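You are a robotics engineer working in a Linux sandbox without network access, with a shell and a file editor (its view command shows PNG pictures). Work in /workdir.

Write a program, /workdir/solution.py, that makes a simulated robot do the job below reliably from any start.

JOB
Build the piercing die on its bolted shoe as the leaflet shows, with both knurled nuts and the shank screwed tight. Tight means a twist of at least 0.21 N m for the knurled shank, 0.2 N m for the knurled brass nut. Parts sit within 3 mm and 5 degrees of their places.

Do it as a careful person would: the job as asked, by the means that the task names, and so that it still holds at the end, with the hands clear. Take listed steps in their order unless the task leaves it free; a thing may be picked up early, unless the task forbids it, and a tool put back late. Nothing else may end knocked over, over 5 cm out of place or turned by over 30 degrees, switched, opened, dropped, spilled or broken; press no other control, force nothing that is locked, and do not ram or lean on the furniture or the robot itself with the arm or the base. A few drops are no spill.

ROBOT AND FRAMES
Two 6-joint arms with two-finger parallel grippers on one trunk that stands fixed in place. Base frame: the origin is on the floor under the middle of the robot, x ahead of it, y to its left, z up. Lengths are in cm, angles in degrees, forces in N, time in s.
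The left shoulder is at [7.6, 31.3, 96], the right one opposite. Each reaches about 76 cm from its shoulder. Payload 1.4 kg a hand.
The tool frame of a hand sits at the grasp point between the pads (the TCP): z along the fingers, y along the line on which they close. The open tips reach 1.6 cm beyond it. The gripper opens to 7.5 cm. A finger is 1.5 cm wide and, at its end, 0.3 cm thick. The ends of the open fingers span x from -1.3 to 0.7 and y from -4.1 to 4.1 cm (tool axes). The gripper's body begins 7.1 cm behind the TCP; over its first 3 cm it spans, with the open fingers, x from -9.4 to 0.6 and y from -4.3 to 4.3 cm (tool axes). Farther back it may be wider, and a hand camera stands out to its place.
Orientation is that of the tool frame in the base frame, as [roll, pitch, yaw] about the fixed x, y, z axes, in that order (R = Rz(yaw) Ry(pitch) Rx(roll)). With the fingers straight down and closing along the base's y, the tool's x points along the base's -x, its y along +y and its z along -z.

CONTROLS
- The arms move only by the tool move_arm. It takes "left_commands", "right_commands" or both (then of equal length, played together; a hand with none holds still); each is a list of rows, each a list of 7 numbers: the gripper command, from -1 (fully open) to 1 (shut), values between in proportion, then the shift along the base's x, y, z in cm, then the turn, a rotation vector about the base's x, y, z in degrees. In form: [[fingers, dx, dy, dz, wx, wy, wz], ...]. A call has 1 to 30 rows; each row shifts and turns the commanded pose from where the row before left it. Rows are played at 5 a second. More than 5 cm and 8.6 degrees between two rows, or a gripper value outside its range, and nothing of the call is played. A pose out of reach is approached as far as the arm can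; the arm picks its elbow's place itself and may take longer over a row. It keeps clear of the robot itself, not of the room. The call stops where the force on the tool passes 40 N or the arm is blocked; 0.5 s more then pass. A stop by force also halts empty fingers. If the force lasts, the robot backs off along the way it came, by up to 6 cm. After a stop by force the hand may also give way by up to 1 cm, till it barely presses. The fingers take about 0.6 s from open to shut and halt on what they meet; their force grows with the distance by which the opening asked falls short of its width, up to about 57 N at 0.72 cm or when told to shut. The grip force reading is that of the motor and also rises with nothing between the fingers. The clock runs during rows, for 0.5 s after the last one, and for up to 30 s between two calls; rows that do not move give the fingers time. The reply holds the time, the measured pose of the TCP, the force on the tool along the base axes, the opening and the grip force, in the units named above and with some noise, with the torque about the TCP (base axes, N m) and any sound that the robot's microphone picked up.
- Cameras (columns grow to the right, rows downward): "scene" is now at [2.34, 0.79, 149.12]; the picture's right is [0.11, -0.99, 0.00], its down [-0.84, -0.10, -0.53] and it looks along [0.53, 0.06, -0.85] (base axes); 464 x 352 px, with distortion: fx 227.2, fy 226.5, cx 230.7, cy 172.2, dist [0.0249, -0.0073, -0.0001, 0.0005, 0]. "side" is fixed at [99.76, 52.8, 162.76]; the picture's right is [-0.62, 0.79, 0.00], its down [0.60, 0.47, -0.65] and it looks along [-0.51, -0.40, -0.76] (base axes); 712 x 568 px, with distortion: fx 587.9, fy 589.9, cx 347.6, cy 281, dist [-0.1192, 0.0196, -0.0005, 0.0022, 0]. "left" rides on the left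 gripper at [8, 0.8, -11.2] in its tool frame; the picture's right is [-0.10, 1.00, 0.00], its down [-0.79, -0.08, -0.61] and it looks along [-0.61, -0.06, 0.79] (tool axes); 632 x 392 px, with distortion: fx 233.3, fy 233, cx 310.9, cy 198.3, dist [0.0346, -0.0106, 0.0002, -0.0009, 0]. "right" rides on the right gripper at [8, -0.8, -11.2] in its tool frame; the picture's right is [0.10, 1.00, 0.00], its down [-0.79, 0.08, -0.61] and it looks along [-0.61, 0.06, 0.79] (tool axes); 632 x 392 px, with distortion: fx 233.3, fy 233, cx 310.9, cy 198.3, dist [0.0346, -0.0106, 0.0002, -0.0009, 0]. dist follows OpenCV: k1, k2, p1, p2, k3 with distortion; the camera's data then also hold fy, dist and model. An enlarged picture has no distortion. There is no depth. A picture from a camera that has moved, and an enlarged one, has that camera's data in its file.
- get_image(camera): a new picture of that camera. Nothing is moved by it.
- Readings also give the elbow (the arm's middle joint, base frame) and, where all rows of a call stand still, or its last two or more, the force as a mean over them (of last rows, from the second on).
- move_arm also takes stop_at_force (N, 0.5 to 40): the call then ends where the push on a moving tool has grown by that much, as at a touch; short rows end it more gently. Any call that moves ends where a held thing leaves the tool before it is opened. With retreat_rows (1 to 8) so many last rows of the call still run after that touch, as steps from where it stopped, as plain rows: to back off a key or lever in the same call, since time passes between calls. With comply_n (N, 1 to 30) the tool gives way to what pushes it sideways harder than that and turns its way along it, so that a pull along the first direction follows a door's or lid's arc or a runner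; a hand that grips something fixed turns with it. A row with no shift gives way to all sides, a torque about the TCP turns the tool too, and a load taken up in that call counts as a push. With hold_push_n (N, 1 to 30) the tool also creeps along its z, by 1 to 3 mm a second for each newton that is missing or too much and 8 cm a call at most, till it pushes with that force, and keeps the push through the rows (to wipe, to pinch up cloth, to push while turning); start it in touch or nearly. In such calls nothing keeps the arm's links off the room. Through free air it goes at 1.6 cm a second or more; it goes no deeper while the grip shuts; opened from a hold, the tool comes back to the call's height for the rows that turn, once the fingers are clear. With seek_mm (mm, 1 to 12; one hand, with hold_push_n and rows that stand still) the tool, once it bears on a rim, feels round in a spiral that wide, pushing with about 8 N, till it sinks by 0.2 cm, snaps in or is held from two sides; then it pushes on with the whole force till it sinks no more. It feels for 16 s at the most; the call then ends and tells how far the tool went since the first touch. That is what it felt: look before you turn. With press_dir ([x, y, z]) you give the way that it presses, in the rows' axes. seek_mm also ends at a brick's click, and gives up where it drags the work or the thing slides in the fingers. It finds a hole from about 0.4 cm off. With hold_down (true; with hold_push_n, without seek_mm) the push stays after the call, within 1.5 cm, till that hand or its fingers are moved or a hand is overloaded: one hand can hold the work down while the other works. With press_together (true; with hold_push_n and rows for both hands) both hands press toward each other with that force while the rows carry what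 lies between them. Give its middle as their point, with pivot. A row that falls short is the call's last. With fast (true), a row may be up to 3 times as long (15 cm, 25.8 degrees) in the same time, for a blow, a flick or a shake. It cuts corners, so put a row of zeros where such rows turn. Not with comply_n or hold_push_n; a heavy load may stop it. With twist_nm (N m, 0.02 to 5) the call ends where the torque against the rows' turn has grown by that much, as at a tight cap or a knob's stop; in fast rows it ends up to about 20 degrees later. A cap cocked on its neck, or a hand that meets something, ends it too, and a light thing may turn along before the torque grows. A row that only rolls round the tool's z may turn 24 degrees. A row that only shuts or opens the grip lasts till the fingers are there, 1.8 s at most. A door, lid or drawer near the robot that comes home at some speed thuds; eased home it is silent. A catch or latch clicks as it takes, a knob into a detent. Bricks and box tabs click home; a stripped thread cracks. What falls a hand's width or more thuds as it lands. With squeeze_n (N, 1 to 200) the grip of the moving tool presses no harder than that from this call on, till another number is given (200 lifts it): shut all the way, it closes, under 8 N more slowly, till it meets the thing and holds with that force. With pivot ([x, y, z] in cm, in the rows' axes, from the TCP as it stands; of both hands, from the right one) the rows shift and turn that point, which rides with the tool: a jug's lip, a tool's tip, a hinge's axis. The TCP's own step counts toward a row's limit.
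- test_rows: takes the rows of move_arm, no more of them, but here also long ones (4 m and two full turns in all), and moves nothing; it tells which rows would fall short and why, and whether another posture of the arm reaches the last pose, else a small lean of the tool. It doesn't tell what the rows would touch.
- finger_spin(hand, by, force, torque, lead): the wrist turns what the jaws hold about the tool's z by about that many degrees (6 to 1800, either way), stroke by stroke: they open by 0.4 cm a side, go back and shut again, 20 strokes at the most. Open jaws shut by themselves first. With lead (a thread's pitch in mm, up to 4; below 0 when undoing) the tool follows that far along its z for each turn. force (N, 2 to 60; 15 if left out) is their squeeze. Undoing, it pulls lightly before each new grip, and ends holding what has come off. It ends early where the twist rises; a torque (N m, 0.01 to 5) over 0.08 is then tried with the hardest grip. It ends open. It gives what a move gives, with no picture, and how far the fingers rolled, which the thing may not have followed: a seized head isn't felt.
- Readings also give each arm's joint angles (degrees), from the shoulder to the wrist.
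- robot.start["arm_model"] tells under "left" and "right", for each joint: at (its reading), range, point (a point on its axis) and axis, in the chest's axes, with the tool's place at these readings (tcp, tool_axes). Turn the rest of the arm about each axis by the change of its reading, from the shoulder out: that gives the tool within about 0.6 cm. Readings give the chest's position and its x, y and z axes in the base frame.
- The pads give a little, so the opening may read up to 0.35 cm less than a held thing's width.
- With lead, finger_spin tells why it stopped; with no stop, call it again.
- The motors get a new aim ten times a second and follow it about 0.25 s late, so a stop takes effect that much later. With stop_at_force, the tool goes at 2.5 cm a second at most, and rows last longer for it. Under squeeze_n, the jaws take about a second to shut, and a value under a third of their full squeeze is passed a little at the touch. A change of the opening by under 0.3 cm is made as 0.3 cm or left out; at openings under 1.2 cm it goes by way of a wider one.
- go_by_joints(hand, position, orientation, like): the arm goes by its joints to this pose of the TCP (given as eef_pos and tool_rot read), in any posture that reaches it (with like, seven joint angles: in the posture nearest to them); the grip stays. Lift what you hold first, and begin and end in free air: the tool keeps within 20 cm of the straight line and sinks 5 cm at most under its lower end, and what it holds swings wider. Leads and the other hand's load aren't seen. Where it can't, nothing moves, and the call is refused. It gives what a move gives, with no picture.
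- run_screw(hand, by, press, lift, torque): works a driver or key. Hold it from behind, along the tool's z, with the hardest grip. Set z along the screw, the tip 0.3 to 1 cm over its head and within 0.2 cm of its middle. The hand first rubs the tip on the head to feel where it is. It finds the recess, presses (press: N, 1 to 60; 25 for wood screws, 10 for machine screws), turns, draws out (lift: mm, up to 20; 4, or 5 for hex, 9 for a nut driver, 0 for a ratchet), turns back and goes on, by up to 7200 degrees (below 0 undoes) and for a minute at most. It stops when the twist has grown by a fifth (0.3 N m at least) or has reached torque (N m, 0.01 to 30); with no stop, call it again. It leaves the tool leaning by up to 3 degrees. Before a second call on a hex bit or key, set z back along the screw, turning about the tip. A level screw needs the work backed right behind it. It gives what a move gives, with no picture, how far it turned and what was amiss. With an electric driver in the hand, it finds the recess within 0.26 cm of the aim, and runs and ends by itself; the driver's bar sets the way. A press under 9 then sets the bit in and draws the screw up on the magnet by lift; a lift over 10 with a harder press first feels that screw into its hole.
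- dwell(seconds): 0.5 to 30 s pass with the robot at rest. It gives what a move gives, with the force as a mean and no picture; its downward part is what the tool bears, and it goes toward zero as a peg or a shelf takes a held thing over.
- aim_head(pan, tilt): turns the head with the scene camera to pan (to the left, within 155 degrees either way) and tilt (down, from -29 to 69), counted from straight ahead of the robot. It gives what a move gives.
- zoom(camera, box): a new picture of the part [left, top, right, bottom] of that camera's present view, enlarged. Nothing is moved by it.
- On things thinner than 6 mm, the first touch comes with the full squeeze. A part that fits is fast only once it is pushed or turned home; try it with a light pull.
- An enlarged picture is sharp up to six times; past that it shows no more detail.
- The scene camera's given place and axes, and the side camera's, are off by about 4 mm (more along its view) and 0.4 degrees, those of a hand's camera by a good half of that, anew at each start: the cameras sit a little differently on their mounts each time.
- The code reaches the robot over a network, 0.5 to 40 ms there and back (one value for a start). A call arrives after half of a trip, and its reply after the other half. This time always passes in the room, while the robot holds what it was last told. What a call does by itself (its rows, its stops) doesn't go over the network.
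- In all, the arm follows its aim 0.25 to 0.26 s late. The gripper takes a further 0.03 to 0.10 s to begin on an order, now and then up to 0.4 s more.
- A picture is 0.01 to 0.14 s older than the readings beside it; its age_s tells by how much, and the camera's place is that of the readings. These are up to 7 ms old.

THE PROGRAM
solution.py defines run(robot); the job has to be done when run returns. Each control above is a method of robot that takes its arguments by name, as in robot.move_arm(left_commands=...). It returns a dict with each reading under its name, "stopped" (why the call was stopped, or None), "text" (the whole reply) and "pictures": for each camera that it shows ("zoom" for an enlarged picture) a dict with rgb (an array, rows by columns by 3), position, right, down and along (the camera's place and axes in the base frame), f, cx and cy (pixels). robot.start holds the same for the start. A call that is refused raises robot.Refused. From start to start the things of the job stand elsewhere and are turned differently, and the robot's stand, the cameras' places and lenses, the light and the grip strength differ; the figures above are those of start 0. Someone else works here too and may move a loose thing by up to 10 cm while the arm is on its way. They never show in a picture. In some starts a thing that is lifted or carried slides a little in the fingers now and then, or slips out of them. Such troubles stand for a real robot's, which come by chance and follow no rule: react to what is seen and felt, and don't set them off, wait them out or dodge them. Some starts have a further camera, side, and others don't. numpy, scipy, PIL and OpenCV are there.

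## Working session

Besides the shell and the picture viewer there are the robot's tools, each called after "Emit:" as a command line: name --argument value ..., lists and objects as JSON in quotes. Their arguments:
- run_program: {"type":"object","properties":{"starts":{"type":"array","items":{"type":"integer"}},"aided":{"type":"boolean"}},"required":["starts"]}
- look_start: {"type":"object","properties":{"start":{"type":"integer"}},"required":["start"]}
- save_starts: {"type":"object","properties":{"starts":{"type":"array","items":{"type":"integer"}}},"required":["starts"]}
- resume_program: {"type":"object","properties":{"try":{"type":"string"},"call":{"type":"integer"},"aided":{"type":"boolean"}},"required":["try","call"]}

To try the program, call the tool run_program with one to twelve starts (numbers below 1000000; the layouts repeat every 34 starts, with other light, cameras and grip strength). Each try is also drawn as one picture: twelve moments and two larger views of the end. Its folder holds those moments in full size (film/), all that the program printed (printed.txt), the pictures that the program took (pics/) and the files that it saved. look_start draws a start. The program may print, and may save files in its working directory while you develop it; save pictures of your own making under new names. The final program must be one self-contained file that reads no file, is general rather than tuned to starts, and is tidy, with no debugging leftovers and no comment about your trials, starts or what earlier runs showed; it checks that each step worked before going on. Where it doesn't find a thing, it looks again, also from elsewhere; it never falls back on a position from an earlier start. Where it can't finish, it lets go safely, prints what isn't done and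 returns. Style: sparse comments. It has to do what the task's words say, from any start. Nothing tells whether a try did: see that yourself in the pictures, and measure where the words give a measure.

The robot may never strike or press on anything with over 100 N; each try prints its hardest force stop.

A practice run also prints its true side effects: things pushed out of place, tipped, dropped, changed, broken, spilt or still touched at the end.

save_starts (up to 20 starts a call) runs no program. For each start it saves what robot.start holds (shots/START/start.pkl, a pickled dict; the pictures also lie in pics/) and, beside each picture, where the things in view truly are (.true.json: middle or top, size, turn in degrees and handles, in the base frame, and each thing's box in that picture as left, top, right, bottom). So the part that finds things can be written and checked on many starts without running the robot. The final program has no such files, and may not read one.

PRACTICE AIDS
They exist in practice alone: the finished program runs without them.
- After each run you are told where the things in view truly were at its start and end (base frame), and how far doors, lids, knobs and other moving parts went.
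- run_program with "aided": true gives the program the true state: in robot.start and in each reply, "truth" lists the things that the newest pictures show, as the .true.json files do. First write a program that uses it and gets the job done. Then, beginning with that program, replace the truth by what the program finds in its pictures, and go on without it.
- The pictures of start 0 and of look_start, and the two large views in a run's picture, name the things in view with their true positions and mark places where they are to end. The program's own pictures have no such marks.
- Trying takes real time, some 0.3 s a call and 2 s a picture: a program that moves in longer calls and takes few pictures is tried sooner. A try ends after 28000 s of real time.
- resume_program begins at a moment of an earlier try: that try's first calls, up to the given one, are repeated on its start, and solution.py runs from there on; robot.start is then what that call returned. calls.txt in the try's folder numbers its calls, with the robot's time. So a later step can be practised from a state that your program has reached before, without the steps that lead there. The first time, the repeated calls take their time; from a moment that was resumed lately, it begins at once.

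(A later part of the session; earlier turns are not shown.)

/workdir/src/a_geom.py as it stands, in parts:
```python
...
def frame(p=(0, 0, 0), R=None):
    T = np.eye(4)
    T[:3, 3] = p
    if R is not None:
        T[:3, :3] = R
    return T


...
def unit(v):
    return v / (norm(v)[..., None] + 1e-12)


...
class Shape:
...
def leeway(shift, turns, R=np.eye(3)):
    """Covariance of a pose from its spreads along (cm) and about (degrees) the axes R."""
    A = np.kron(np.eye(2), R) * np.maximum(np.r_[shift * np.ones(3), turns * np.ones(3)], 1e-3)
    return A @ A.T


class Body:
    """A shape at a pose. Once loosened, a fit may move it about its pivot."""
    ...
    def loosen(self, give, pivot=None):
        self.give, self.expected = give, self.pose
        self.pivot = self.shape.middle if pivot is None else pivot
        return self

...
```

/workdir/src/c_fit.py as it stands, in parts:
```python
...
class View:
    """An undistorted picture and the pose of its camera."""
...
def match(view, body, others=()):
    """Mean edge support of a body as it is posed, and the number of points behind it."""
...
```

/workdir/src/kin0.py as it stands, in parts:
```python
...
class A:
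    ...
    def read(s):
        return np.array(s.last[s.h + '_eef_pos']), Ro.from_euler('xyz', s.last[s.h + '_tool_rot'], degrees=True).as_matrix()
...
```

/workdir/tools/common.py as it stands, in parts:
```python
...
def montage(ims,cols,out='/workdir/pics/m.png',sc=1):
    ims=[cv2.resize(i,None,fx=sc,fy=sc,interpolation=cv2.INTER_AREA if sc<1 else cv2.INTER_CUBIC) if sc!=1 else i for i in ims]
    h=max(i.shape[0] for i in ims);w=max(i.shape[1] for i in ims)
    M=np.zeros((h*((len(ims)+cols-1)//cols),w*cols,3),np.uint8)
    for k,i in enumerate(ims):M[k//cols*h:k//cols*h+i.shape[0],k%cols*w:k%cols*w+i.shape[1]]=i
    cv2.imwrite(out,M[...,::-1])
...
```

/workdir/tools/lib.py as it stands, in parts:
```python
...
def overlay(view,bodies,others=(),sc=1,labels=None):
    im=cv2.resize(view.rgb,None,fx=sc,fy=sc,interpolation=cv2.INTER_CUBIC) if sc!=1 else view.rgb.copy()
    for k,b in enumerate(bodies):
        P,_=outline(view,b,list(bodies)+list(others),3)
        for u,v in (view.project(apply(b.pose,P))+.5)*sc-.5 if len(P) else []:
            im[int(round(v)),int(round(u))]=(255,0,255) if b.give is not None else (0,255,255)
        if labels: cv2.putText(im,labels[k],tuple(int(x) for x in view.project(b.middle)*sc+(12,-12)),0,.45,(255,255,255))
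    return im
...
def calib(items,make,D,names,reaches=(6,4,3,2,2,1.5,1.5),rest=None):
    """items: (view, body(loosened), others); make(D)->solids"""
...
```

```bash
cd /workdir; cat src/d_find.py; cat /tmp/d.py; cat tools/lib.py tools/common.py
```

```text
# ---------------------------------------------------------------- finding things

CELL, CORNER, CELLS = .2, np.array([-10., -100.]), (550, 1000)


def cells(P):
    at = ((P[..., :2] - CORNER) / CELL).astype(int)
    return np.clip(at[..., 0], 0, CELLS[0] - 1), np.clip(at[..., 1], 0, CELLS[1] - 1)


def relief(bodies):
    """The height of the table and all that is on it, cell by cell."""
    heights = np.full(CELLS, TABLE, np.float32)
    for body in bodies:
        P = body.points()
        np.maximum.at(heights, cells(P), P[:, 2].astype(np.float32))
    return heights


def disc(radius):
    return cv2.getStructuringElement(cv2.MORPH_ELLIPSE, (2 * round(radius) + 1,) * 2)


class Overview(View):
    """Pictures from one place, joined into one that looks straight down, with maps of its colours."""

    SCALE = 12.0

    def __init__(self, views, low, high, covers=()):
        eye = views[0].eye
        f, (cy, cx) = self.SCALE * (eye[2] - TABLE), (high - eye[:2]) * self.SCALE
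        size = tuple(int(s) for s in (high - low)[::-1] * self.SCALE)
        total = np.zeros(size[::-1] + (4,), np.float32)
        for view in views:
            free = np.pad(np.ones(view.size[::-1] - 2, np.uint8), 1)
            for P in covers:
                P = P[(P - eye) @ view.pose[:3, 2] > 1]
                if len(P):
                    cv2.fillConvexPoly(free, cv2.convexHull(view.project(P).astype(np.int32)), 0)
            weight = np.minimum(cv2.distanceTransform(free, cv2.DIST_L2, 3), 10)[..., None]
            lens = np.array([[view.f, 0, view.centre[0]], [0, view.f, view.centre[1]], [0, 0, 1]])
            H = np.array([[f, 0, cx], [0, f, cy], [0, 0, 1]]) @ np.array([-Y, -X, -Z]) @ view.pose[:3, :3] @ np.linalg.inv(lens)
            total += cv2.warpPerspective(np.dstack([view.rgb * weight, weight]), H, size, flags=cv2.INTER_CUBIC)
        rgb = np.clip(total[..., :3] / np.maximum(total[..., 3:], .1), 0, 255).astype(np.uint8)
        super().__init__(dict(rgb=rgb, f=f, cx=cx, cy=cy, position=eye, right=-Y, down=-X, along=-Z))
        self.seen = total[..., 3] > 1
        self.hues = -np.diff(np.log(cv2.GaussianBlur(rgb, (0, 0), 1) + np.float32(4)), axis=2)
        hues = self.hues[::3, ::3][self.seen[::3, ::3]]
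        woody = hues[(hues[:, 1] > .1) & (hues[:, 1] < .6)]
        self.hues -= np.median(woody if len(woody) else hues, 0)
        self.tints = {name: np.clip(2.5 - 2 * np.hypot(self.hues[..., 0] - a, self.hues[..., 1] - b) / stray, 0, 1) * self.seen
                      for name, (a, b, stray) in TINTS.items()}
        self.strange = np.max([self.tints[name] for name in TINTS if name not in ('wood', 'beech')], 0)

    def table(self):
        """Corners of the table top."""
        wood = cv2.morphologyEx((self.tints['wood'] > .5).astype(np.uint8), cv2.MORPH_OPEN, np.ones((13, 13)))
        rim = max(cv2.findContours(wood, cv2.RETR_EXTERNAL, cv2.CHAIN_APPROX_SIMPLE)[0], key=cv2.contourArea)
        return self.on_level(cv2.convexHull(rim)[:, 0], TABLE)

    def keep_to(self, corners):
        self.corners = corners
        top, over = (self.within(P) for P in (corners, np.vstack([corners, corners + 5 * Z])))
        self.strange *= cv2.erode(top, disc(8))
        for tint in self.tints.values():
            tint *= over

    def within(self, P):
        return cv2.fillConvexPoly(np.zeros(self.seen.shape, np.uint8), cv2.convexHull(self.project(P).astype(np.int32)), 1)

    def leaflet(self):
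        """The leaflet's stand, from the lower rim of the largest pale patch at the back."""
        pale = (self.tints['grey'] > .5) & (self.tones[..., 0] > .8 * np.median(self.tones[..., 0][self.tints['wood'] > .5]))
        pale = cv2.morphologyEx(pale.astype(np.uint8), cv2.MORPH_OPEN, np.ones((3, 3)))
        _, labels, stats, _ = cv2.connectedComponentsWithStats(pale)
        back = [k for k in range(1, len(stats)) if stats[k, 2] > 25 * self.SCALE and stats[k, 1] < 5 * self.SCALE]
        if not back:
            return None
        patch = labels == max(back, key=lambda k: stats[k, 4])
        columns = np.flatnonzero(patch.any(0))
        rim = self.on_level(np.c_[columns, len(patch) - 1 - patch[::-1, columns].argmax(0)], TABLE)
        lines = [(a, unit(b - a)) for a, b in zip(rim[::5], rim[len(rim) // 3::5])]
        on_line = max((rim[norm(np.cross(rim - a, d)) < .25] for a, d in lines), key=len)
        return Body(LEAFLET, flat(*(on_line[0] + on_line[-1]) / 2, heading(on_line[0] - on_line[-1])) @ frame(R=turn(X * 22)))

    def explain(self, body, others=()):
        """Takes a found body's edges and colour out of the search for further things."""
        mask = np.zeros(self.seen.shape, np.uint8)
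        uv = np.rint(self.project(apply(body.pose, outline(self, body, others, 1)[0]))).astype(int)
        mask[uv[:, 1], uv[:, 0]] = 1
        self.edges[cv2.dilate(mask, disc(2)) > 0] = 0
        uv = self.project(body.points())
        uv = np.rint(uv[self.inside(uv)]).astype(int)
        mask[uv[:, 1], uv[:, 0]] = 1
        self.strange[cv2.dilate(mask, disc(7)) > 0] = 0
        if body.shape not in (SHOE, BLOCK):
            self.tints[body.shape.tint][cv2.dilate(mask, disc(2)) > 0] = 0

    def patches(self, tint=None, least=.25):
        """Middles and areas of the patches that no found body explains, largest first."""
        mask = (self.strange * (self.tints[tint] if tint else 1) > .5).astype(np.uint8)
        mask = cv2.morphologyEx(cv2.morphologyEx(mask, cv2.MORPH_OPEN, disc(1)), cv2.MORPH_CLOSE, disc(4))
        _, _, stats, middles = cv2.connectedComponentsWithStats(mask)
        found = zip(middles[1:], stats[1:, 4] / self.SCALE ** 2)
        return sorted((p for p in found if p[1] > least), key=lambda p: -p[1])

    def hints(self, shape, rests, count):
        """Likely places and rests of a shape, by the rims and colour of its top alone, and the middle of each rest's top."""
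        coarse = shape.radius > 5
        step = 5 if coarse else 2 if len(rests) > 1 else 1
        field = cv2.GaussianBlur(self.edges, (0, 0), .6 * step + .3).reshape(-1, 2)
        tint = self.tints[shape.tint]
        near = cv2.blur(tint, (int(self.SCALE * (4 if coarse else 1.5)),) * 2)
        spots = np.argwhere(near[::step, ::step] > (.4 if coarse else .2))[:, ::-1] * step
        best, which, tops = np.zeros(len(spots)), np.zeros(len(spots), int), []
        for k, rest in enumerate(rests):
            body = Body(shape, rest)
            P, D = body.edges(body.middle + 50 * Z, max(.15, shape.radius / 15))
            P, D = apply(rest, P), D @ rest[:3, :3].T
            tops.append(np.array([*body.middle[:2], np.median(P[:, 2])]))
            level = abs(P[:, 2] - tops[k][2]) < .4
            face = body.points(600)
            face = face[face[:, 2] > tops[k][2] - .2][:30]
            scale = -self.f / (self.eye[2] - TABLE - tops[k][2])

            def places(points, spots):
                uv = np.rint((points - tops[k])[:, 1::-1] * scale).astype(int)
                return (spots @ (1, self.size[0]))[:, None] + uv @ (1, self.size[0])

            cover = tint.ravel().take(places(face, spots), mode='clip').mean(1)
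            good = np.flatnonzero(cover > (.55 if coarse else .25))
            a, b = D[level, 0], -D[level, 1]
            rims = field.take(places(P[level], spots[good]), 0, mode='clip').reshape(len(good), 2 * len(a))
            score = rims @ np.c_[a * a - b * b, 2 * a * b].ravel().astype(np.float32) / len(a) * np.minimum(cover[good], .8)
            better = score > best[good]
            best[good[better]], which[good[better]] = score[better], k
        found = []
        while len(found) < count and len(best) and best.max() > .04:
            i = best.argmax()
            found.append((spots[i], which[i]))
            best[norm(spots - spots[i]) < self.SCALE * min(shape.radius * .6, 1.5)] = 0
        return found, tops

    def rate(self, body, others):
        P, D = outline(self, body, others, 2)
        share = len(P) / max(len(outline(self, body, (), 2)[0]), 1)
        uv, n = drawn(self, body, P, D)
        seen = sample(self.seen.astype(np.uint8), uv) > 0
        face = body.points(150)
        face = face[~np.any([o.hides(face, self.eye, 0) for o in others] + [np.zeros(len(face))], 0)]
        if seen.sum() < 12 or len(face) < 10:
            return 0.0
        rims = np.max([support(self.edges, uv + k * n, n) for k in (-.7, 0, .7)], 0)[seen].mean()
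        cover = sample(self.tints[body.shape.tint], self.project(face)).mean()
        return rims * min(1, .4 + cover * (3 if body.shape is PILLAR else 1.2)) * min(1, .5 + share * seen.mean())

    def aimed(self, body):
        """Shifts a body by up to 1.5 cm to where its whole outline fits best, and tells how well."""
        P, D = outline(self, body, (), 3)
        if len(P) < 8:
            return 0.0
        uv, n = drawn(self, body, P, D)
        score, at = peak(slide(self.edges, uv, n, 18, 1.2))
        body.pose = shifted(body.pose, self.on_level(self.project(body.middle) + at - 18, body.middle[2]) - body.middle)
        return score

    def search(self, shape, rests, known, count):
        """Fitted and rated bodies of a shape, on the table or on known things."""
        heights, found = relief(known), []
        hints, tops = self.hints(shape, rests, count)
        if shape.round:
            hints += [(uv, 0) for uv, _ in self.patches(shape.tint)[:count] if all(norm(uv - h[0]) > 5 for h in hints)]
        for uv, k in hints:
            levels = np.arange(TABLE + 14, TABLE + .5, -.05)
            below = heights[cells(self.on_level(uv, levels[:, None] + tops[k][2]))]
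            perches = [*below[abs(below - levels) < .04][:1]] if shape.radius < 3.5 else []
            for z in [TABLE] + perches:
                tries = range(len(rests)) if shape.round else {k, (k + len(rests) // 2) % len(rests)} if shape is RACK else [k]
                bodies = [Body(shape, shifted(rests[i], self.on_level(uv, z + tops[i][2]) - tops[i])) for i in tries]
                for body in sorted(bodies, key=self.aimed)[-2:] if shape.round or shape is RACK else bodies:
                    near = [o for o in known if norm((o.middle - body.middle)[:2]) < o.shape.radius + shape.radius + 12]
                    refine([self], [body.loosen(leeway((.5, .5, 0), (0, 0, 8)))], near, (4, 3, 2, 1.5) if len(rests) > 1 else (2, 1.5))
                    if inland(self.corners, body.middle) > 0 and not any(clash(body, o) for o in near):
                        found.append((self.rate(body, near), body))
        return found


def inland(corners, p):
    return cv2.pointPolygonTest(corners[:, :2].astype(np.float32), (float(p[0]), float(p[1])), True)


def clash(a, b):
    if norm(a.middle - b.middle) > a.shape.radius + b.shape.radius:
        return False
    small, large = sorted((a, b), key=lambda body: body.shape.radius)
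    P = small.points(300)
    return np.mean(large.distance(P) < -.15) > .04 or (large.shape.round and np.mean(
        norm(np.cross(P - large.position, large.axis)) < large.shape.grip.width / 2) > .5 and abs(a.middle - b.middle)[2] < 1.5)


def rests_of(shape, fallen=False):
    """The poses in which a shape may rest on a level top at the origin."""
    if not shape.round:
        return [flat(0, 0, 0, yaw) for yaw in np.arange(0, 360 if shape is RACK else 180, 40 / shape.radius)]
    if not fallen:
        return [np.eye(4)]
    span = 180 if shape in (BUTTON, SPRING, PILLAR) else 360
    return [flat(0, 0, 0, yaw) @ shape.lying for yaw in np.arange(0, span, min(20, 25 / shape.radius))]
exec(open('/workdir/tools/lib.py').read())
from collections import defaultdict
ims=[];OUT={}
for s in map(int,sys.argv[1:]):
    t0=time.time()
    ov=Overview([View(p) for p in pickle.load(open(f'/workdir/shots/{s}/tiles.pkl','rb'))],np.array([16,-95.]),np.array([78,95.]))
    tab=ov.table();ov.keep_to(tab);lf=ov.leaflet();known=[];lab=[];log=[]
    if lf: known.append(lf);ov.explain(lf);lab.append('leaflet');log.append('leaf %s %.0f'%(lf.position[:2],heading(lf.pose[:3,0])))
    t1=time.time()
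    for group in ([(SHOE,1,0)],[(RACK,1,0)],[(HOLDER,1,0)],[(STRIPPER,1,0)],[(BLOCK,1,0)],[(DISC,1,0),(SPRING,2,0),(SPACER,2,0),(BUSH,2,0),(NUT,2,0),(SHANK,1,1)],[(BUTTON,2,0)],[(PIN,1,0),(PIN,1,1)]):
        c=[];need={}
        for sh,n,f in group: c+=ov.search(sh,rests_of(sh,f),known,n+4);need[sh]=n
        rest=defaultdict(float)
        for sc,b in sorted(c,key=lambda x:-x[0]):
            if any(clash(b,o) for o in known): continue
            if need[b.shape]>0:
                need[b.shape]-=1;known.append(b);ov.explain(b,known);lab.append('%s %.2f'%(b.name,sc));log.append(lab[-1])
                if b.shape is RACK:
                    for (x,r),sh in zip(RACK_HOLES,(PILLAR,PILLAR,PUNCH,PUNCH)):
                        p=Body(sh,b.pose@frame((x,0,.6)));refine([ov],[p.loosen(leeway((.1,.1,0),(2,2,0)),Z*1.0)],known,(4,3,2,1.5));sc=ov.rate(p,known);known.append(p);ov.explain(p,known);lab.append('%.2f'%sc);log.append(lab[-1])
            else: rest[b.name]=max(rest[b.name],sc)
        log.append('('+' '.join('%s %.2f'%(k[:3],v) for k,v in rest.items())+')')
    log.append('patches '+str([(ov.on_level(u,75)[:2].round(),round(float(a),1)) for u,a in ov.patches()]))
    bad=[]
    for th in truth(s):
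        k={'plate':'stripper'}.get(th['name'].split()[-1],th['name'].split()[-1])
        d=min([norm(b.middle-th['centre']) for b in known if b.name==k]+[99])
        if d>2: bad.append('%s %.1f'%(k,d))
    print(s,'%.1f %.1f'%(t1-t0,time.time()-t1),' '.join(l for l in log if l[:4] not in('leaf','shoe','hold','stri','bloc','spri','spac','nut ','disc','bush','()')),'BAD',bad)
    ims.append(overlay(ov,known,labels=lab));pickle.dump([(b.name,b.pose) for b in known],open(f'/workdir/shots/{s}/found.pkl','wb'))
montage(ims[:2],1)
import sys,time;sys.path.insert(0,'/workdir/tools')
from common import *
for _f in sorted(glob.glob('/workdir/src/[a-z]_*.py')): exec(compile(open(_f).read(),_f,'exec'))
def overlay(view,bodies,others=(),sc=1,labels=None):
    im=cv2.resize(view.rgb,None,fx=sc,fy=sc,interpolation=cv2.INTER_CUBIC) if sc!=1 else view.rgb.copy()
    for k,b in enumerate(bodies):
        P,_=outline(view,b,list(bodies)+list(others),3)
        for u,v in (view.project(apply(b.pose,P))+.5)*sc-.5 if len(P) else []:
            im[int(round(v)),int(round(u))]=(255,0,255) if b.give is not None else (0,255,255)
        if labels: cv2.putText(im,labels[k],tuple(int(x) for x in view.project(b.middle)*sc+(12,-12)),0,.45,(255,255,255))
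    return im
SH={s.name:s for s in (SHOE,RACK,LEAFLET,BLOCK,STRIPPER,HOLDER,BUTTON,PIN,SPACER,NUT,PILLAR,SPRING,BUSH,PUNCH,DISC,SHANK)}
def calib(items,make,D,names,reaches=(6,4,3,2,2,1.5,1.5),rest=None):
    """items: (view, body(loosened), others); make(D)->solids"""
    for reach in reaches:
        S=Shape('x',make(D));n=len(names);H=np.zeros((n,n));g=np.zeros(n)
        for v,b,oth in items:
            b.shape=S;refine([v],[b],oth,(reach,reach))
            step=2.5*norm(b.middle-v.eye)/v.f*1.00037
            eye=apply(inv(b.pose),v.eye)
            def pts(S): return [np.vstack(x) for x in zip(*[e for s in S for e in s.edges(eye,step)])]
            P,Dd=pts(S.solids);W=apply(b.pose,P)
            keep=~np.any([crosses(s,P,eye,-.015) for s in S.solids],0)&v.inside(v.project(W))
            for o in oth: keep&=~o.hides(W,v.eye,.1 if o.name=='hand' else -.015)
            uv,nn=drawn(v,b,P,Dd);miss,w=v.nearest_edges(uv,nn,reach);w=w*keep/(1+(miss/max(.5,reach/3))**2)/3
            J=[]
            for k in range(6):
                d=np.zeros(6);d[k]=1e-3
                J.append(((v.project(apply(nudged(b.pose,d,apply(b.pose,b.pivot)),P))-uv)*nn).sum(1)/1e-3)
            for nm in names:
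                d=dict(D);d[nm]+=1e-6;P2=pts(make(d))[0]
                J.append(((v.project(apply(b.pose,P2))-uv)*nn).sum(1)/1e-6 if P2.shape==P.shape else 0*miss)
            J=np.array(J).T;pr=np.linalg.inv(b.give);A=J.T@(J*w[:,None]);A[:6,:6]+=pr;r=J.T@(w*miss);r[:6]-=pr@offset(b)
            K=np.linalg.solve(A[:6,:6],A[:6,6:]);H+=A[6:,6:]-A[6:,:6]@K;g+=r[6:]-K.T@r[:6]
        d=np.linalg.solve(H+np.eye(n)*20,g)
        for nm,x in zip(names,d): D[nm]=float(D[nm]+x)
    sd=np.sqrt(np.diag(np.linalg.inv(H+np.eye(n))))
    print(len(items),' '.join('%s=%.3f(%.3f)'%(nm,D[nm],s) for nm,s in zip(names,sd)))
def nudge_to(v,b,others,reach,blur=1.5):
    P,Dd=outline(v,b,others,2.5)
    if len(P)<12: return 0
    uv,n=drawn(v,b,P,Dd);s,at=peak(slide(v.edges,uv,n,reach,blur))
    c=b.middle;b.pose=shifted(b.pose,v.on_level(v.project(c)+at-reach,c[2])-c);return s
import json,glob,cv2,numpy as np,pickle,os,re
np.set_printoptions(precision=2,suppress=True,linewidth=170)
def loadpic(png):
    d=json.load(open(png[:-4]+'.json'));d={k:(np.array(v) if isinstance(v,list) else v) for k,v in d.items()}
    d['rgb']=cv2.imread(png)[...,::-1].copy();return d
def truth(s):
    d={}
    for f in glob.glob(f'/workdir/shots/{s}/pics/*.true.json'):
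        for th in json.load(open(f))['things']: d[(th['name'],tuple(th['centre']))]=th
    return list(d.values())
def montage(ims,cols,out='/workdir/pics/m.png',sc=1):
    ims=[cv2.resize(i,None,fx=sc,fy=sc,interpolation=cv2.INTER_AREA if sc<1 else cv2.INTER_CUBIC) if sc!=1 else i for i in ims]
    h=max(i.shape[0] for i in ims);w=max(i.shape[1] for i in ims)
    M=np.zeros((h*((len(ims)+cols-1)//cols),w*cols,3),np.uint8)
    for k,i in enumerate(ims):M[k//cols*h:k//cols*h+i.shape[0],k%cols*w:k%cols*w+i.shape[1]]=i
    cv2.imwrite(out,M[...,::-1])
def plot(series,w=300,h=220,title='',line=True):
    im=np.full((h,w,3),255,np.uint8);A=np.vstack([np.c_[x,y] for x,y in series]);lo,hi=A.min(0),A.max(0);sp=np.maximum(hi-lo,1e-9)
    f=lambda P:np.c_[8+(P[:,0]-lo[0])/sp[0]*(w-16),h-14-(P[:,1]-lo[1])/sp[1]*(h-30)].astype(np.int32)
    z=f(np.zeros((1,2)))[0];cv2.line(im,(int(z[0]),0),(int(z[0]),h),(200,200,200));cv2.line(im,(0,int(z[1])),(w,int(z[1])),(200,200,200))
    for (x,y),c in zip(series,[(0,0,255),(255,0,0),(0,150,0),(0,0,0),(200,0,200),(0,180,180)]*5):
        P=f(np.c_[x,y])
        if line: cv2.polylines(im,[P],False,c)
        for p in P: cv2.circle(im,(int(p[0]),int(p[1])),2,c,-1)
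    cv2.putText(im,'%s x%.2f..%.2f y%.2f..%.2f'%(title,lo[0],hi[0],lo[1],hi[1]),(2,11),0,.38,(0,0,0));cv2.rectangle(im,(0,0),(w-1,h-1),(0,0,0));return im
```

```bash
cd /workdir; cat src/kin0.py src/exp3.py src/exp4.py; cat src/exp2.py; ls runs/007_start0 runs/005_start0 | head -60
```

```text
import numpy as np, pickle, time, os, sys
import cv2
from scipy.spatial.transform import Rotation as Ro
def rot(axis, deg):
    return Ro.from_rotvec(np.asarray(axis, float) * np.radians(deg)).as_matrix()
X, Y, Z = np.eye(3)
FLIP = np.diag([-1., 1, -1])
def down(yaw, tilt=0):
    return rot(Z, yaw) @ rot(Y, -tilt) @ FLIP
def fk(side, q):
    a, s, e, w, v, r = q
    R = rot(Z, a); p = np.array([6, 30 * side, 96.]) + R @ [2, 0, 0]
    R = R @ rot(Y, s); p = p + R @ [0, 0, 26.4]
    R = R @ rot(Y, e - 90); p = p + R @ [24.5, 0, 6]
    R = R @ rot(Y, w - 90); p = p + R @ [0, 0, -7.4]
    R = R @ rot(X, v) @ rot(Z, r)
    return p + R @ [-4.4, 0, -16.63], R @ FLIP
def ik(side, p, R):
    R = R @ FLIP
    W = np.asarray(p) - R @ [-4.4, 0, -16.63] - [6, 30 * side, 96.]
    a = np.degrees(np.arctan2(W[1], W[0]))
    phi, v, r = Ro.from_matrix(rot(Z, -a) @ R).as_euler('YXZ', degrees=True)
    x = np.hypot(W[0], W[1]) - 2 + 7.4 * np.sin(np.radians(phi)); z = W[2] + 7.4 * np.cos(np.radians(phi))
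    l1, l2 = 26.4, np.hypot(24.5, 6)
    c = (x * x + z * z - l1 * l1 - l2 * l2) / (2 * l1 * l2)
    if abs(c) > 1: return None
    b = np.arccos(c)
    s = np.degrees(np.arctan2(x, z) - np.arctan2(l2 * np.sin(b), l1 + l2 * np.cos(b)))
    e = np.degrees(b + np.arctan2(6, 24.5))
    return np.array([a, s, e, phi - s - e + 180, v, r])
class A:
    def __init__(s, robot, h):
        s.r = robot; s.h = h; s.side = 1 if h == 'left' else -1; s.last = robot.start; s.p, s.R = s.read(); s.g = -1
    def read(s):
        return np.array(s.last[s.h + '_eef_pos']), Ro.from_euler('xyz', s.last[s.h + '_tool_rot'], degrees=True).as_matrix()
    def rows(s, p, R, n=None, joint=True, step=4.0):
        q0, q1 = ik(s.side, s.p, s.R), ik(s.side, p, R)
        assert q1 is not None
        for n in ([n] if n else range(1, 100)):
            ps = [fk(s.side, q0 + (q1 - q0) * k / n) for k in range(n + 1)]
            if not joint:
                w = Ro.from_matrix(R @ s.R.T).as_rotvec()
                ps = [(s.p + (p - s.p) * k / n, Ro.from_rotvec(w * k / n).as_matrix() @ s.R) for k in range(n + 1)]
            rows = [[s.g, *(b[0] - a[0]), *Ro.from_matrix(b[1] @ a[1].T).as_rotvec(degrees=True)] for a, b in zip(ps, ps[1:])]
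            a = np.array(rows)
            if np.linalg.norm(a[:, 1:4], axis=1).max() < step and np.linalg.norm(a[:, 4:], axis=1).max() < 8.4: break
        return [[float(x) for x in r] for r in rows]
    def go(s, p, R, tag='', still=0, joint=True, step=4.0, **kw):
        p = np.array(p, float); t = time.time()
        rows = s.rows(p, R, joint=joint, step=step) + [[s.g, 0, 0, 0, 0, 0, 0]] * still
        for i in range(0, len(rows), 30):
            s.last = s.r.move_arm(**{s.h + '_commands': rows[i:i + 30]}, **kw)
        s.p = p; s.R = R
        m, Rm = s.read()
        print(tag, 't', s.last['t'], 'cmd', p.round(2), 'err', (m - p).round(2), Ro.from_matrix(Rm @ R.T).as_rotvec(degrees=True).round(1), 'F', s.last[s.h + '_ft_force'], s.last[s.h + '_joint angles'], s.last['stopped'], 'real %.2f' % (time.time() - t))
def both(L, Rr, pl, pr):
    n = max(len(L.rows(*pl)), len(Rr.rows(*pr)))
    a, b = L.rows(*pl, n=n), Rr.rows(*pr, n=n)
    for i in range(0, n, 30):
        L.last = Rr.last = L.r.move_arm(left_commands=a[i:i + 30], right_commands=b[i:i + 30])
    L.p, L.R = pl; Rr.p, Rr.R = pr
def project(c, P):
    P = np.atleast_2d(P) - c['position']
    x, y, z = P @ c['right'], P @ c['down'], P @ c['along']
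    x, y = x / z, y / z
    k1, k2, p1, p2, k3 = c.get('dist', [0] * 5)
    r2 = x * x + y * y; g = 1 + k1 * r2 + k2 * r2 * r2 + k3 * r2 ** 3
    return np.c_[(x * g + 2 * p1 * x * y + p2 * (r2 + 2 * x * x)) * c['f'] + c['cx'], (y * g + p1 * (r2 + 2 * y * y) + 2 * p2 * x * y) * c.get('fy', c['f']) + c['cy']]
sys.stdout=open('log.txt','w',buffering=1)
def run(robot):
    L,R=A(robot,'left'),A(robot,'right')
    both(L,R,fk(1,[70,0,100,80,0,0]),fk(-1,[-70,0,100,80,0,0]))
    r=robot.aim_head(pan=0,tilt=57)
    c=robot.get_image(camera='scene')['pictures']['scene']
    gx,gy=np.meshgrid(np.linspace(20,76,15),np.linspace(-72,76,38))
    uv=project(c,np.c_[gx.ravel(),gy.ravel(),np.full(gx.size,75.)])
    z=1100/c['f']; w,h=464/z,352/z
    y=uv[:,1].min()-4;n=0
    while y<uv[:,1].max():
        sel=uv[(uv[:,1]>y-4)&(uv[:,1]<y+h+4)]
        x0,x1=max(0,sel[:,0].min()),min(464,sel[:,0].max())
        k=int(np.ceil((x1-x0-4)/(w-4)))
        for x in np.linspace(x0,x1-w,k):
            robot.zoom(camera='scene',box=[float(x),float(y),float(x+w),float(y+h)]);n+=1
        y+=h-4
    mode=int(os.getcwd().split('start')[-1]);REC=[]
    def keep(A,tag,pic):
        REC.append(dict(tag=tag,hand=A.h,read=A.read(),width=A.last[A.h+'_gripper_width'],cmd=(A.p,A.R),pic=pic));pickle.dump(REC,open('rec.pkl','wb'))
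    if mode==6:
        along=c['along']
        def headshot(tag,size=11,dz=-3):
            P=L.p+L.R@[-2,0,dz];u,v=project(c,P)[0];w=size*c['f']/((P-c['position'])@along)
            keep(L,tag,robot.zoom(camera='scene',box=[float(x) for x in(u-w*.66,v-w/2,u+w*.66,v+w/2)])['pictures']['zoom'])
        p=np.array([44,14,104.]);v=(p-c['position'])/np.linalg.norm(p-c['position'])
        zt=np.array([.6,-.8,0]);zt-=v*(v@zt);zt/=np.linalg.norm(zt)
        for tag,yt in (('side',v),('front',np.cross(zt,v)),('side2',-v),('back',-np.cross(zt,v))):
            Rt=np.c_[np.cross(yt,zt),yt,zt];q=ik(1,p,Rt);print(tag,q)
            if q is None or abs(q[5])>117 or abs(q[3])>87 or abs(q[4])>87: continue
            L.g=-1;L.go(p,Rt,tag,still=3);headshot(tag,8,-1.5);headshot(tag,30,-9)
            L.g=1;L.go(p,Rt,tag,still=4);headshot(tag,8,-1.5)
        return
    if mode>11: return
    # shoe by colour, then views of it from both hands
    gx,gy=np.meshgrid(np.arange(38,58,.5),np.arange(-30,30,.5),indexing='ij')
    uv=project(c,np.c_[gx.ravel(),gy.ravel(),np.full(gx.size,76.)]).reshape(gx.shape+(2,)).astype(np.float32)
    o=cv2.remap(c['rgb'],uv,None,cv2.INTER_LINEAR).astype(np.float32)
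    m=((o[...,2]>o[...,0])&(o[...,1]>o[...,0])&(o[...,2]<1.3*o[...,1])&(o[...,1]>50)).astype(np.float32)
    i=np.unravel_index(cv2.blur(m,(46,17)).argmax(),m.shape);S=np.array([gx[i],gy[i],76.5]);print('shoe',S)
    rng=np.random.default_rng(mode)
    for Ar in (L,R):
        s=Ar.side;az=np.degrees(np.arctan2(S[1]-30*s,S[0]-6));n=0
        Ar.go(*fk(s,[az,5,100,70,0,0]))
        for k in range(200):
            yaw=az+(-90+22*n)+rng.uniform(-10,10);tilt=rng.choice([0,0,10,20,30]);d=rng.uniform(20,30)
            Rt=down(yaw,tilt);p=S+[0,rng.uniform(-6,6),0]-Rt@(np.array([8,.8*s,-11.2])+d*np.array([-.61,-.06*s,.79]))
            p[2]=max(p[2],89 if s>0 else 85)+tilt*.1
            q=ik(s,p,Rt)
            if q is None or q[2]<30 or abs(q[5])>115 or q[3]>86: continue
            Ar.go(p,Rt,'shoe')
            keep(Ar,'shoe',robot.zoom(camera=Ar.h,box=[79,10,553,304])['pictures']['zoom']);n+=1
            if n==9:break
        Ar.go(*fk(s,[az,5,100,70,0,0]));Ar.go(*fk(s,[70*s,0,100,80,0,0]))
sys.stdout=open('log.txt','w',buffering=1)
def run(robot):
    mode=int(os.getcwd().split('start')[-1]);rng=np.random.default_rng(mode)
    L=A(robot,'left');REC=[]
    def play(qs,tag):
        rows=[]
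        for q in qs:
            p,R=fk(1,q);rows.append([-1.,*[float(x) for x in p-L.p],*[float(x) for x in Ro.from_matrix(R@L.R.T).as_rotvec(degrees=True)]]);L.p,L.R=p,R
        L.last=robot.move_arm(left_commands=rows);p,R=L.read()
        REC.append(dict(tag=tag,cmd=np.array(qs),read=(p,R),q=ik(1,p,R),j=L.last['left_joint angles'],F=L.last['left_ft_force'],M=L.last['left_moment'],t=L.last['t']))
        return ik(1,p,R)
    for p,R in (([46,12,90],down(-20,20)),([44,14,90],down(-80,0))):
        L.go(p,R);q0=ik(1,np.array(p),R);b=np.array([.25,.8,.6,.4,.4,.4])
        if mode==0:
            q=q0.copy()
            for d in (1,-1,1,-1):
                for k in range(10):
                    q=q+d*b*.4;play([q],'ramp')
            for k in range(3): play([q],'wait')
        if mode==1:
            for k in range(40): play([q0+b*rng.uniform(-3,3,6)],'rand')
        if mode==2:
            for amp,n in ((2,6),(1.5,8),(1.5,14)):
              for k in range(6):
                play([q0+b*rng.uniform(-3,3,6)],'rand')
                play([q0+b*amp*(1-.8*i/n)*(-1)**(i//2) for i in range(2*n)]+[q0],'dither%g_%d'%(amp,n))
        if mode==3:
            ex=b*np.array([1,-1,-1,1,1,1.])
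            for amp,back in ((3,1),(3,3),(4,2)):
              for k in range(7):
                play([q0+b*rng.uniform(-2,2,6)],'rand')
                play([q0+ex*amp]*2+[q0+ex*amp*(1-(i+1)/back) for i in range(back)],'exc%g_%d'%(amp,back))
    pickle.dump(REC,open('rec.pkl','wb'))
sys.stdout=open('log.txt','w',buffering=1)
REC=[]
def cam_of(A):
    p,R=A.read(); s=A.side
    C=np.array([[-.097*s,.995,0],[-.787,-.077*s,-.613],[-.61,-.06*s,.79]])
    return dict(position=p+R@[8,.8*s,-11.2],right=R@C[0],down=R@C[1],along=R@C[2],f=233.3,cx=310.9,cy=198.3,dist=[0.0346,-0.0106,0,0,0])
def shot(A,tag,P=None,z=6):
    if P is None: r=A.r.get_image(camera=A.h)['pictures'][A.h]
    else:
        u,v=project(cam_of(A),P)[0];w,h=632/z,392/z
        u=np.clip(u,w/2,632-w/2);v=np.clip(v,h/2,392-h/2)
        r=A.r.zoom(camera=A.h,box=[float(x) for x in(u-w/2,v-h/2,u+w/2,v+h/2)])['pictures']['zoom']
    REC.append(dict(tag=tag,hand=A.h,read=A.read(),width=A.last[A.h+'_gripper_width'],cmd=(A.p,A.R),pic=r))
    pickle.dump(REC,open('rec.pkl','wb'))
def look(A,P,yaw,tilt=0,d=18,tag=''):
    R=down(yaw,tilt);s=A.side
    p=np.array(P)-R@(np.array([8,.8*s,-11.2])+d*np.array([-.61,-.06*s,.79]))
    if ik(s,p,R) is None: print('unreachable',tag); return False
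    A.go(p,R,tag); return True
def run(robot):
    L,R=A(robot,'left'),A(robot,'right')
    mode=int(os.getcwd().split('start')[-1])
    if mode==0:
        both(L,R,(L.p,L.R),fk(-1,[-70,0,100,80,0,0]))
        shot(L,'open');shot(L,'open',L.p,2)
        L.g=1;L.go(L.p,L.R,still=4);shot(L,'shut');shot(L,'shut',L.p,3)
        L.g=0;L.go(L.p,L.R,still=4);shot(L,'half');shot(L,'half',L.p,3)
        L.g=-1
        for n,P,yaw,z in (('pin',[39.2,54.9,75],30,5),('stripper',[46.1,53.4,74.8],30,2.6),('spacer',[40.8,28.4,74.5],-10,5),('button',[49.8,25.3,74.8],-10,5),('block',[39.6,14.4,75.6],0,2.6)):
            look(L,P,yaw,0,18,n);shot(L,n,P,z)
        L.go([40,20,92],down(-30))
        S=np.array([49.3,10.7,76.5])
        for yaw,tilt,d in ((-30,0,22),(0,0,22),(-60,0,22),(-90,0,22),(-120,0,22),(-90,15,22),(-30,15,22),(-30,30,22),(-30,0,30),(30,0,22),(60,0,22)):
            if look(L,S,yaw,tilt,d,'shoe'):
                shot(L,'shoe',S,1.5)
                if yaw in (0,-90) and tilt==0: shot(L,'shoe',S+[0,3.8,2],5);shot(L,'shoe',S+[0,8.4,0],5)
        L.go([45,35,95],down(0,10))
        P=[61.5,46.5,80]
        if look(L,P,20,25,26,'rack'): shot(L,'rack',P,2);shot(L,'rack',[62.6,43.2,79],5);shot(L,'rack',[61.2,47.5,84.5],5)
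    else:
        both(L,R,fk(1,[70,0,100,80,0,0]),(R.p,R.R))
        for n,P,yaw,z,d in (('bush',[47.4,-32.6,75.2],0,5,18),('spring',[53.2,-17.2,76.6],20,4,22),('shank',[41,-10.3,75.5],20,4,20),('shank',[41,-10.3,75.5],100,4,20),('nut',[42.5,-3.2,74.6],30,5,19),('holder',[35.1,-9.7,75.2],0,1.5,20),('holder',[35.1,-9.7,76],0,4,20)):
            look(R,P,yaw,0,d,n);shot(R,n,P,z)
        R.go([45,-15,90],down(20,10))
        P=[63.9,-10,74.5]
        if look(R,P,20,20,24,'disc'): shot(R,'disc',P,4)
        R.go([35,-20,98],down(20,0))
        # the other gripper from the side
        both(L,R,(np.array([33,5.,98]),down(0)),(np.array([30,-14.,101]),down(90,40)))
        shot(R,'grip');shot(R,'grip',L.p+[0,0,4],2.5)
        L.go([33,5.,98],down(-90));shot(R,'grip');shot(R,'grip',L.p+[0,0,4],2.5)
        robot.get_image(camera='side');robot.get_image(camera='scene')
runs/005_start0:
calls.txt
film
film.png
log.txt
pics
printed.txt
rec.pkl
solution.py

runs/007_start0:
calls.txt
film
film.png
log.txt
pics
printed.txt
rec.pkl
solution.py
```

View /workdir/start0/pics/000_side.png

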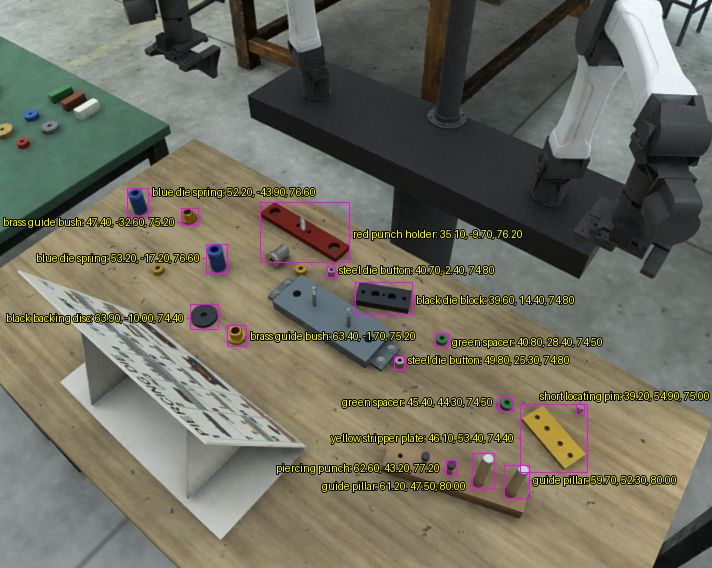

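```bash
cd /workdir; python3 -c "
import sys;sys.path.insert(0,'tools')
from common import *
R=pickle.load(open('runs/005_start0/rec.pkl','rb'))
for i,r in enumerate(R): print(i,r['tag'],r['hand'],r['width'],round(r['pic']['f']),r['pic']['rgb'].shape,round(r['pic']['cx']),round(r['pic']['cy']))
montage([R[i]['pic']['rgb'] for i in (0,3,5,8)],2)
print({k:v for k,v in R[0]['pic'].items() if k!='rgb'})
"; cat runs/005_start0/calls.txt | head -20; cat runs/005_start0/printed.txt | head
```

```text
0 open left 7.5 233 (392, 632, 3) 311 198
1 open left 7.5 466 (389, 632, 3) 316 212
2 shut left 0.0 233 (392, 632, 3) 311 198
3 shut left 0.0 696 (389, 632, 3) 316 221
4 half left 3.8 233 (392, 632, 3) 311 198
5 half left 3.8 696 (389, 632, 3) 316 221
6 pin left 7.5 1158 (389, 632, 3) 330 184
7 stripper left 7.5 604 (389, 632, 3) 323 208
8 spacer left 7.5 1158 (389, 632, 3) 317 175
9 button left 7.5 1159 (389, 632, 3) 330 216
10 block left 7.5 604 (389, 632, 3) 320 212
11 shoe left 7.5 351 (389, 632, 3) 320 194
12 shoe left 7.5 350 (389, 632, 3) 318 201
13 shoe left 7.5 1159 (389, 632, 3) 113 164
14 shoe left 7.5 1159 (389, 632, 3) -118 252
15 shoe left 7.5 351 (389, 632, 3) 318 202
16 shoe left 7.5 351 (389, 632, 3) 320 202
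17 shoe left 7.5 1160 (389, 632, 3) 355 336
18 shoe left 7.5 1172 (389, 632, 3) 389 680
19 shoe left 7.5 351 (389, 632, 3) 320 199
20 shoe left 7.5 351 (389, 632, 3) 308 183
21 shoe left 7.5 351 (389, 632, 3) 313 183
22 shoe left 7.5 351 (389, 632, 3) 314 184
23 shoe left 7.5 351 (389, 632, 3) 314 198
24 shoe left 7.5 351 (389, 632, 3) 319 196
25 shoe left 7.5 351 (389, 632, 3) 314 199
26 rack left 7.5 466 (389, 632, 3) 310 211
27 rack left 7.5 1160 (389, 632, 3) 452 264
28 rack left 7.5 1160 (389, 632, 3) 243 49
{'position': array([ 16.51,  49.49, 109.96]), 'right': array([0.09, 1.  , 0.01]), 'down': array([ 0.8 , -0.08,  0.6 ]), 'along': array([ 0.6 , -0.05, -0.8 ]), 'f': 233.3, 'cx': 310.9, 'cy': 198.3, 'fy': 233.0, 'dist': array([ 0.03, -0.01,  0.  , -0.  ,  0.  ]), 'model': 'radial', 'age_s': 0.098}
1 2.4 s move_arm
2 2.4 s get_image
3 2.5 s zoom
4 4.4 s move_arm
5 4.4 s get_image
6 4.5 s zoom
7 6.2 s move_arm
8 6.2 s get_image
9 6.3 s zoom
10 8.3 s move_arm
11 8.3 s zoom
12 9.3 s move_arm
13 9.3 s zoom
14 11.3 s move_arm
15 11.3 s zoom
16 12.4 s move_arm
17 12.5 s zoom
18 14.0 s move_arm
19 14.1 s zoom
20 15.4 s move_arm
```

View /workdir/pics/m.png

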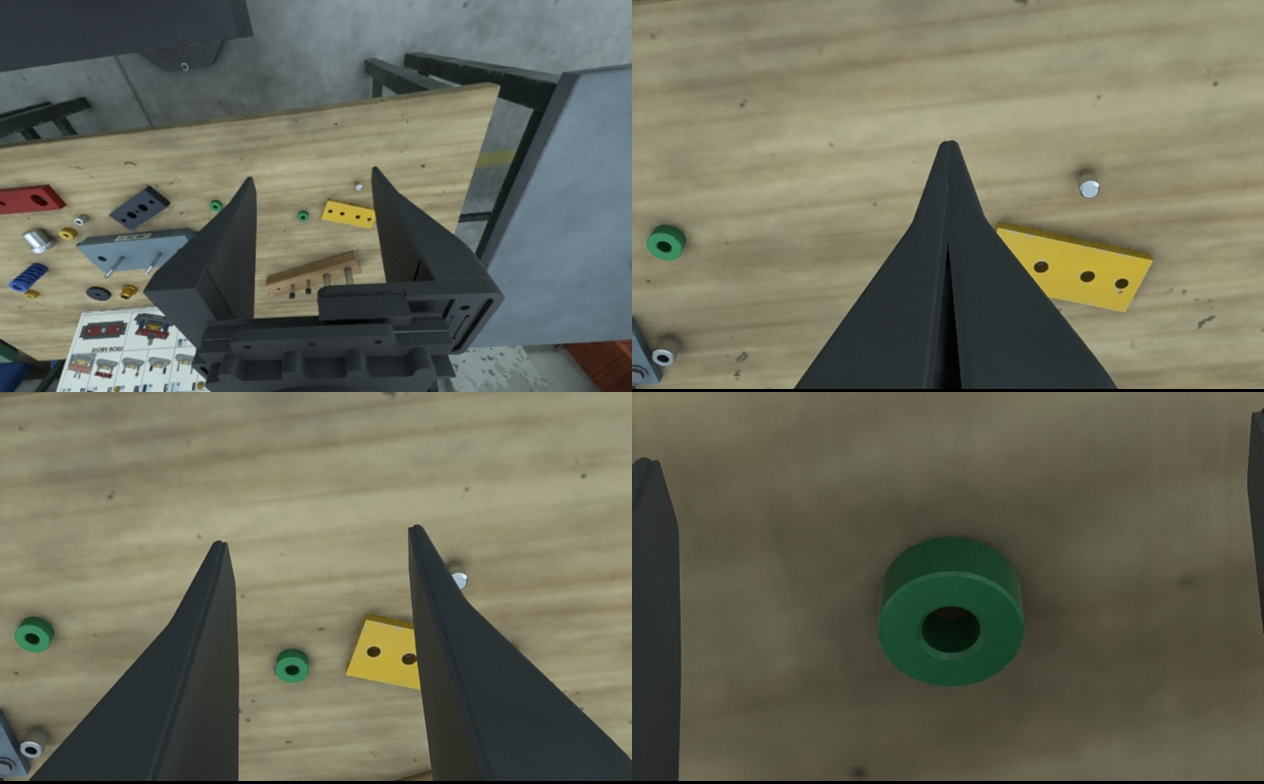

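```bash
cd /workdir; cat > /tmp/fc.py <<'E'
exec(open('/workdir/tools/lib.py').read())
st=pickle.load(open('/workdir/shots/0/start.pkl','rb'))
print(st.keys());print([ (j['range'],j['at']) for j in st['arm_model']['left']['joints']] if 'joints' in st['arm_model']['left'] else st['arm_model']['left'])
print(st['arm_model']['right'])
class F2:
    def __init__(s,side,o,D):
        s.side,s.half,s.D=side,o/2,D;s.low=np.array([0,0,-.1]);s.high=np.array([0,0,.1])
    def distance(s,P): return np.ones(P.shape[:-1])
    def edges(s,eye,step):
        D=s.D;y=lambda u:s.side*(s.half+u);out=[]
        for a,b,n in (((.65,y(D['t0']),1.1),(.65,y(D['t1']),-1.0),24),((.65,y(D['t2']),-1.7),(.65,y(D['t3']),-4.2),40),((D['b0'],y(0),.8),(D['b1'],y(0),-2.5),40)):
            a,b=np.array(a),np.array(b);out.append((a+np.outer((np.arange(n)+.5)/n,b-a),np.tile(unit(b-a),(n,1))))
        return out
D=dict(t0=.31,t1=.70,t2=.96,t3=2.2,b0=-1.33,b1=-4.35)
items=[]
for s in range(20):
    st=pickle.load(open(f'/workdir/shots/{s}/start.pkl','rb'))
    for h in ('left','right'):
        v=View(st['pictures'][h]);T=frame(st[h+'_eef_pos'],Rotation.from_euler('xyz',st[h+'_tool_rot'],degrees=True).as_matrix())
        v.pose=inv(T)@v.pose
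        if s<2: print(h,v.pose.round(3)[:3].ravel(),st[h+'_gripper_width'])
        b=Body(Shape('x',[F2(1,7.5,D),F2(-1,7.5,D)]),np.eye(4)).loosen(leeway(.2,0));items.append((v,b,[]))
calib(items,lambda D:[F2(1,7.5,D),F2(-1,7.5,D)],D,['t0','t1','t2','t3'],reaches=(8,6,4,3,2,2,1.5,1.5,1.5,1.5))
O=np.array([b.position for v,b,_ in items]);print(O[::2].mean(0),O[::2].std(0),O[1::2].mean(0),O[1::2].std(0));print([round(match(v,b)[0],2) for v,b,_ in items]);print(np.sqrt(np.diag(items[0][1].spread)))
montage([overlay(v,[b],sc=3)[420:900,500:1400] for v,b,_ in items[:2]],1)
E
python3 /tmp/fc.py
```

```text
dict_keys(['stopped', 'text', 't', 'left_eef_pos', 'left_tool_rot', 'left_ft_force', 'left_moment', 'left_gripper_width', 'left_grasp_force', 'left_joint angles', 'left_elbow', 'right_eef_pos', 'right_tool_rot', 'right_ft_force', 'right_moment', 'right_gripper_width', 'right_grasp_force', 'right_joint angles', 'right_elbow', 'chest position', 'chest axes', 'head pan, tilt', 'pictures', 'arm_model'])
{'at': [-39.01, 5.18, 0.0, 97.83, 77.16, 91.17, -38.82], 'range': [[-148.0, 173.0], [-88.0, 118.0], [0.0, 0.0], [2.0, 175.0], [-88.0, 88.0], [2.0, 178.0], [-118.0, 118.0]], 'point': [[6.0, 30.0, -4.09], [7.56, 31.26, 0.0], [7.56, 31.26, 0.0], [9.41, 32.76, 26.29], [29.01, 48.63, 26.62], [32.06, 51.11, 19.21], [28.94, 48.67, 15.69]], 'axis': [[0.0, 0.0, -1.0], [-0.6294, 0.7771, 0.0], [0.0, 0.0, 0.0], [-0.6294, 0.7771, 0.0], [-0.6294, 0.7771, 0.0], [0.7771, 0.6294, -0.0031], [0.0152, -0.0139, 0.9998]], 'slides': [False, False, False, False, False, False, False], 'tcp': [24.34, 48.84, 2.66], 'tool_axes': [[-0.9999, -0.0033, 0.0151], [-0.0031, 0.9999, 0.0139], [-0.0152, 0.0139, -0.9998]]}
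{'at': [-27.59, 5.35, 0.0, 98.07, 76.6, 91.22, -27.32], 'range': [[-148.0, 173.0], [-88.0, 118.0], [0.0, 0.0], [2.0, 175.0], [-88.0, 88.0], [2.0, 178.0], [-118.0, 118.0]], 'point': [[6.0, -30.0, -4.09], [7.77, -30.92, 0.0], [7.77, -30.92, 0.0], [9.95, -32.06, 26.29], [32.31, -43.75, 26.44], [35.81, -45.58, 19.04], [32.27, -43.82, 15.51]], 'axis': [[0.0, 0.0, 1.0], [0.4632, 0.8862, 0.0], [0.0, 0.0, 0.0], [0.4632, 0.8862, 0.0], [0.4632, 0.8862, 0.0], [-0.8862, 0.4632, 0.0002], [-0.01, -0.0187, -0.9998]], 'slides': [False, False, False, False, False, False, False], 'tcp': [27.74, -44.04, 2.45], 'tool_axes': [[-0.9999, 0.0049, 0.0099], [0.0047, 0.9998, -0.0188], [-0.01, -0.0187, -0.9998]]}
left [ -0.1   -0.79  -0.61   8.     0.99  -0.08  -0.06   0.83  -0.    -0.61   0.79 -11.16] 7.5
right [  0.1   -0.79  -0.61   7.86   0.99   0.08   0.06  -0.7   -0.    -0.61   0.79 -11.21] 7.5
left [ -0.1   -0.79  -0.61   7.9    0.99  -0.08  -0.06   0.7    0.    -0.61   0.79 -11.18] 7.49
right [  0.1   -0.79  -0.61   8.12   0.99   0.08   0.06  -0.84   0.    -0.61   0.79 -11.2 ] 7.49
40 t0=0.210(0.020) t1=0.577(0.020) t2=0.802(0.030) t3=1.842(0.030)
[ 0.19 -0.02 -0.2 ] [0.22 0.18 0.14] [ 0.15 -0.07 -0.16] [0.22 0.17 0.15]
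[0.97, 0.98, 0.94, 0.79, 0.96, 1.05, 0.98, 0.99, 1.01, 0.99, 0.92, 0.96, 0.84, 1.01, 0.98, 0.94, 0.94, 1.0, 0.92, 0.93, 0.96, 0.9, 0.89, 0.98, 0.95, 1.0, 1.09, 0.94, 0.95, 0.93, 0.94, 0.98, 0.92, 0.92, 0.87, 0.98, 0.93, 0.96, 0.96, 0.99]
[0.02 0.01 0.06 0.   0.   0.  ]
```

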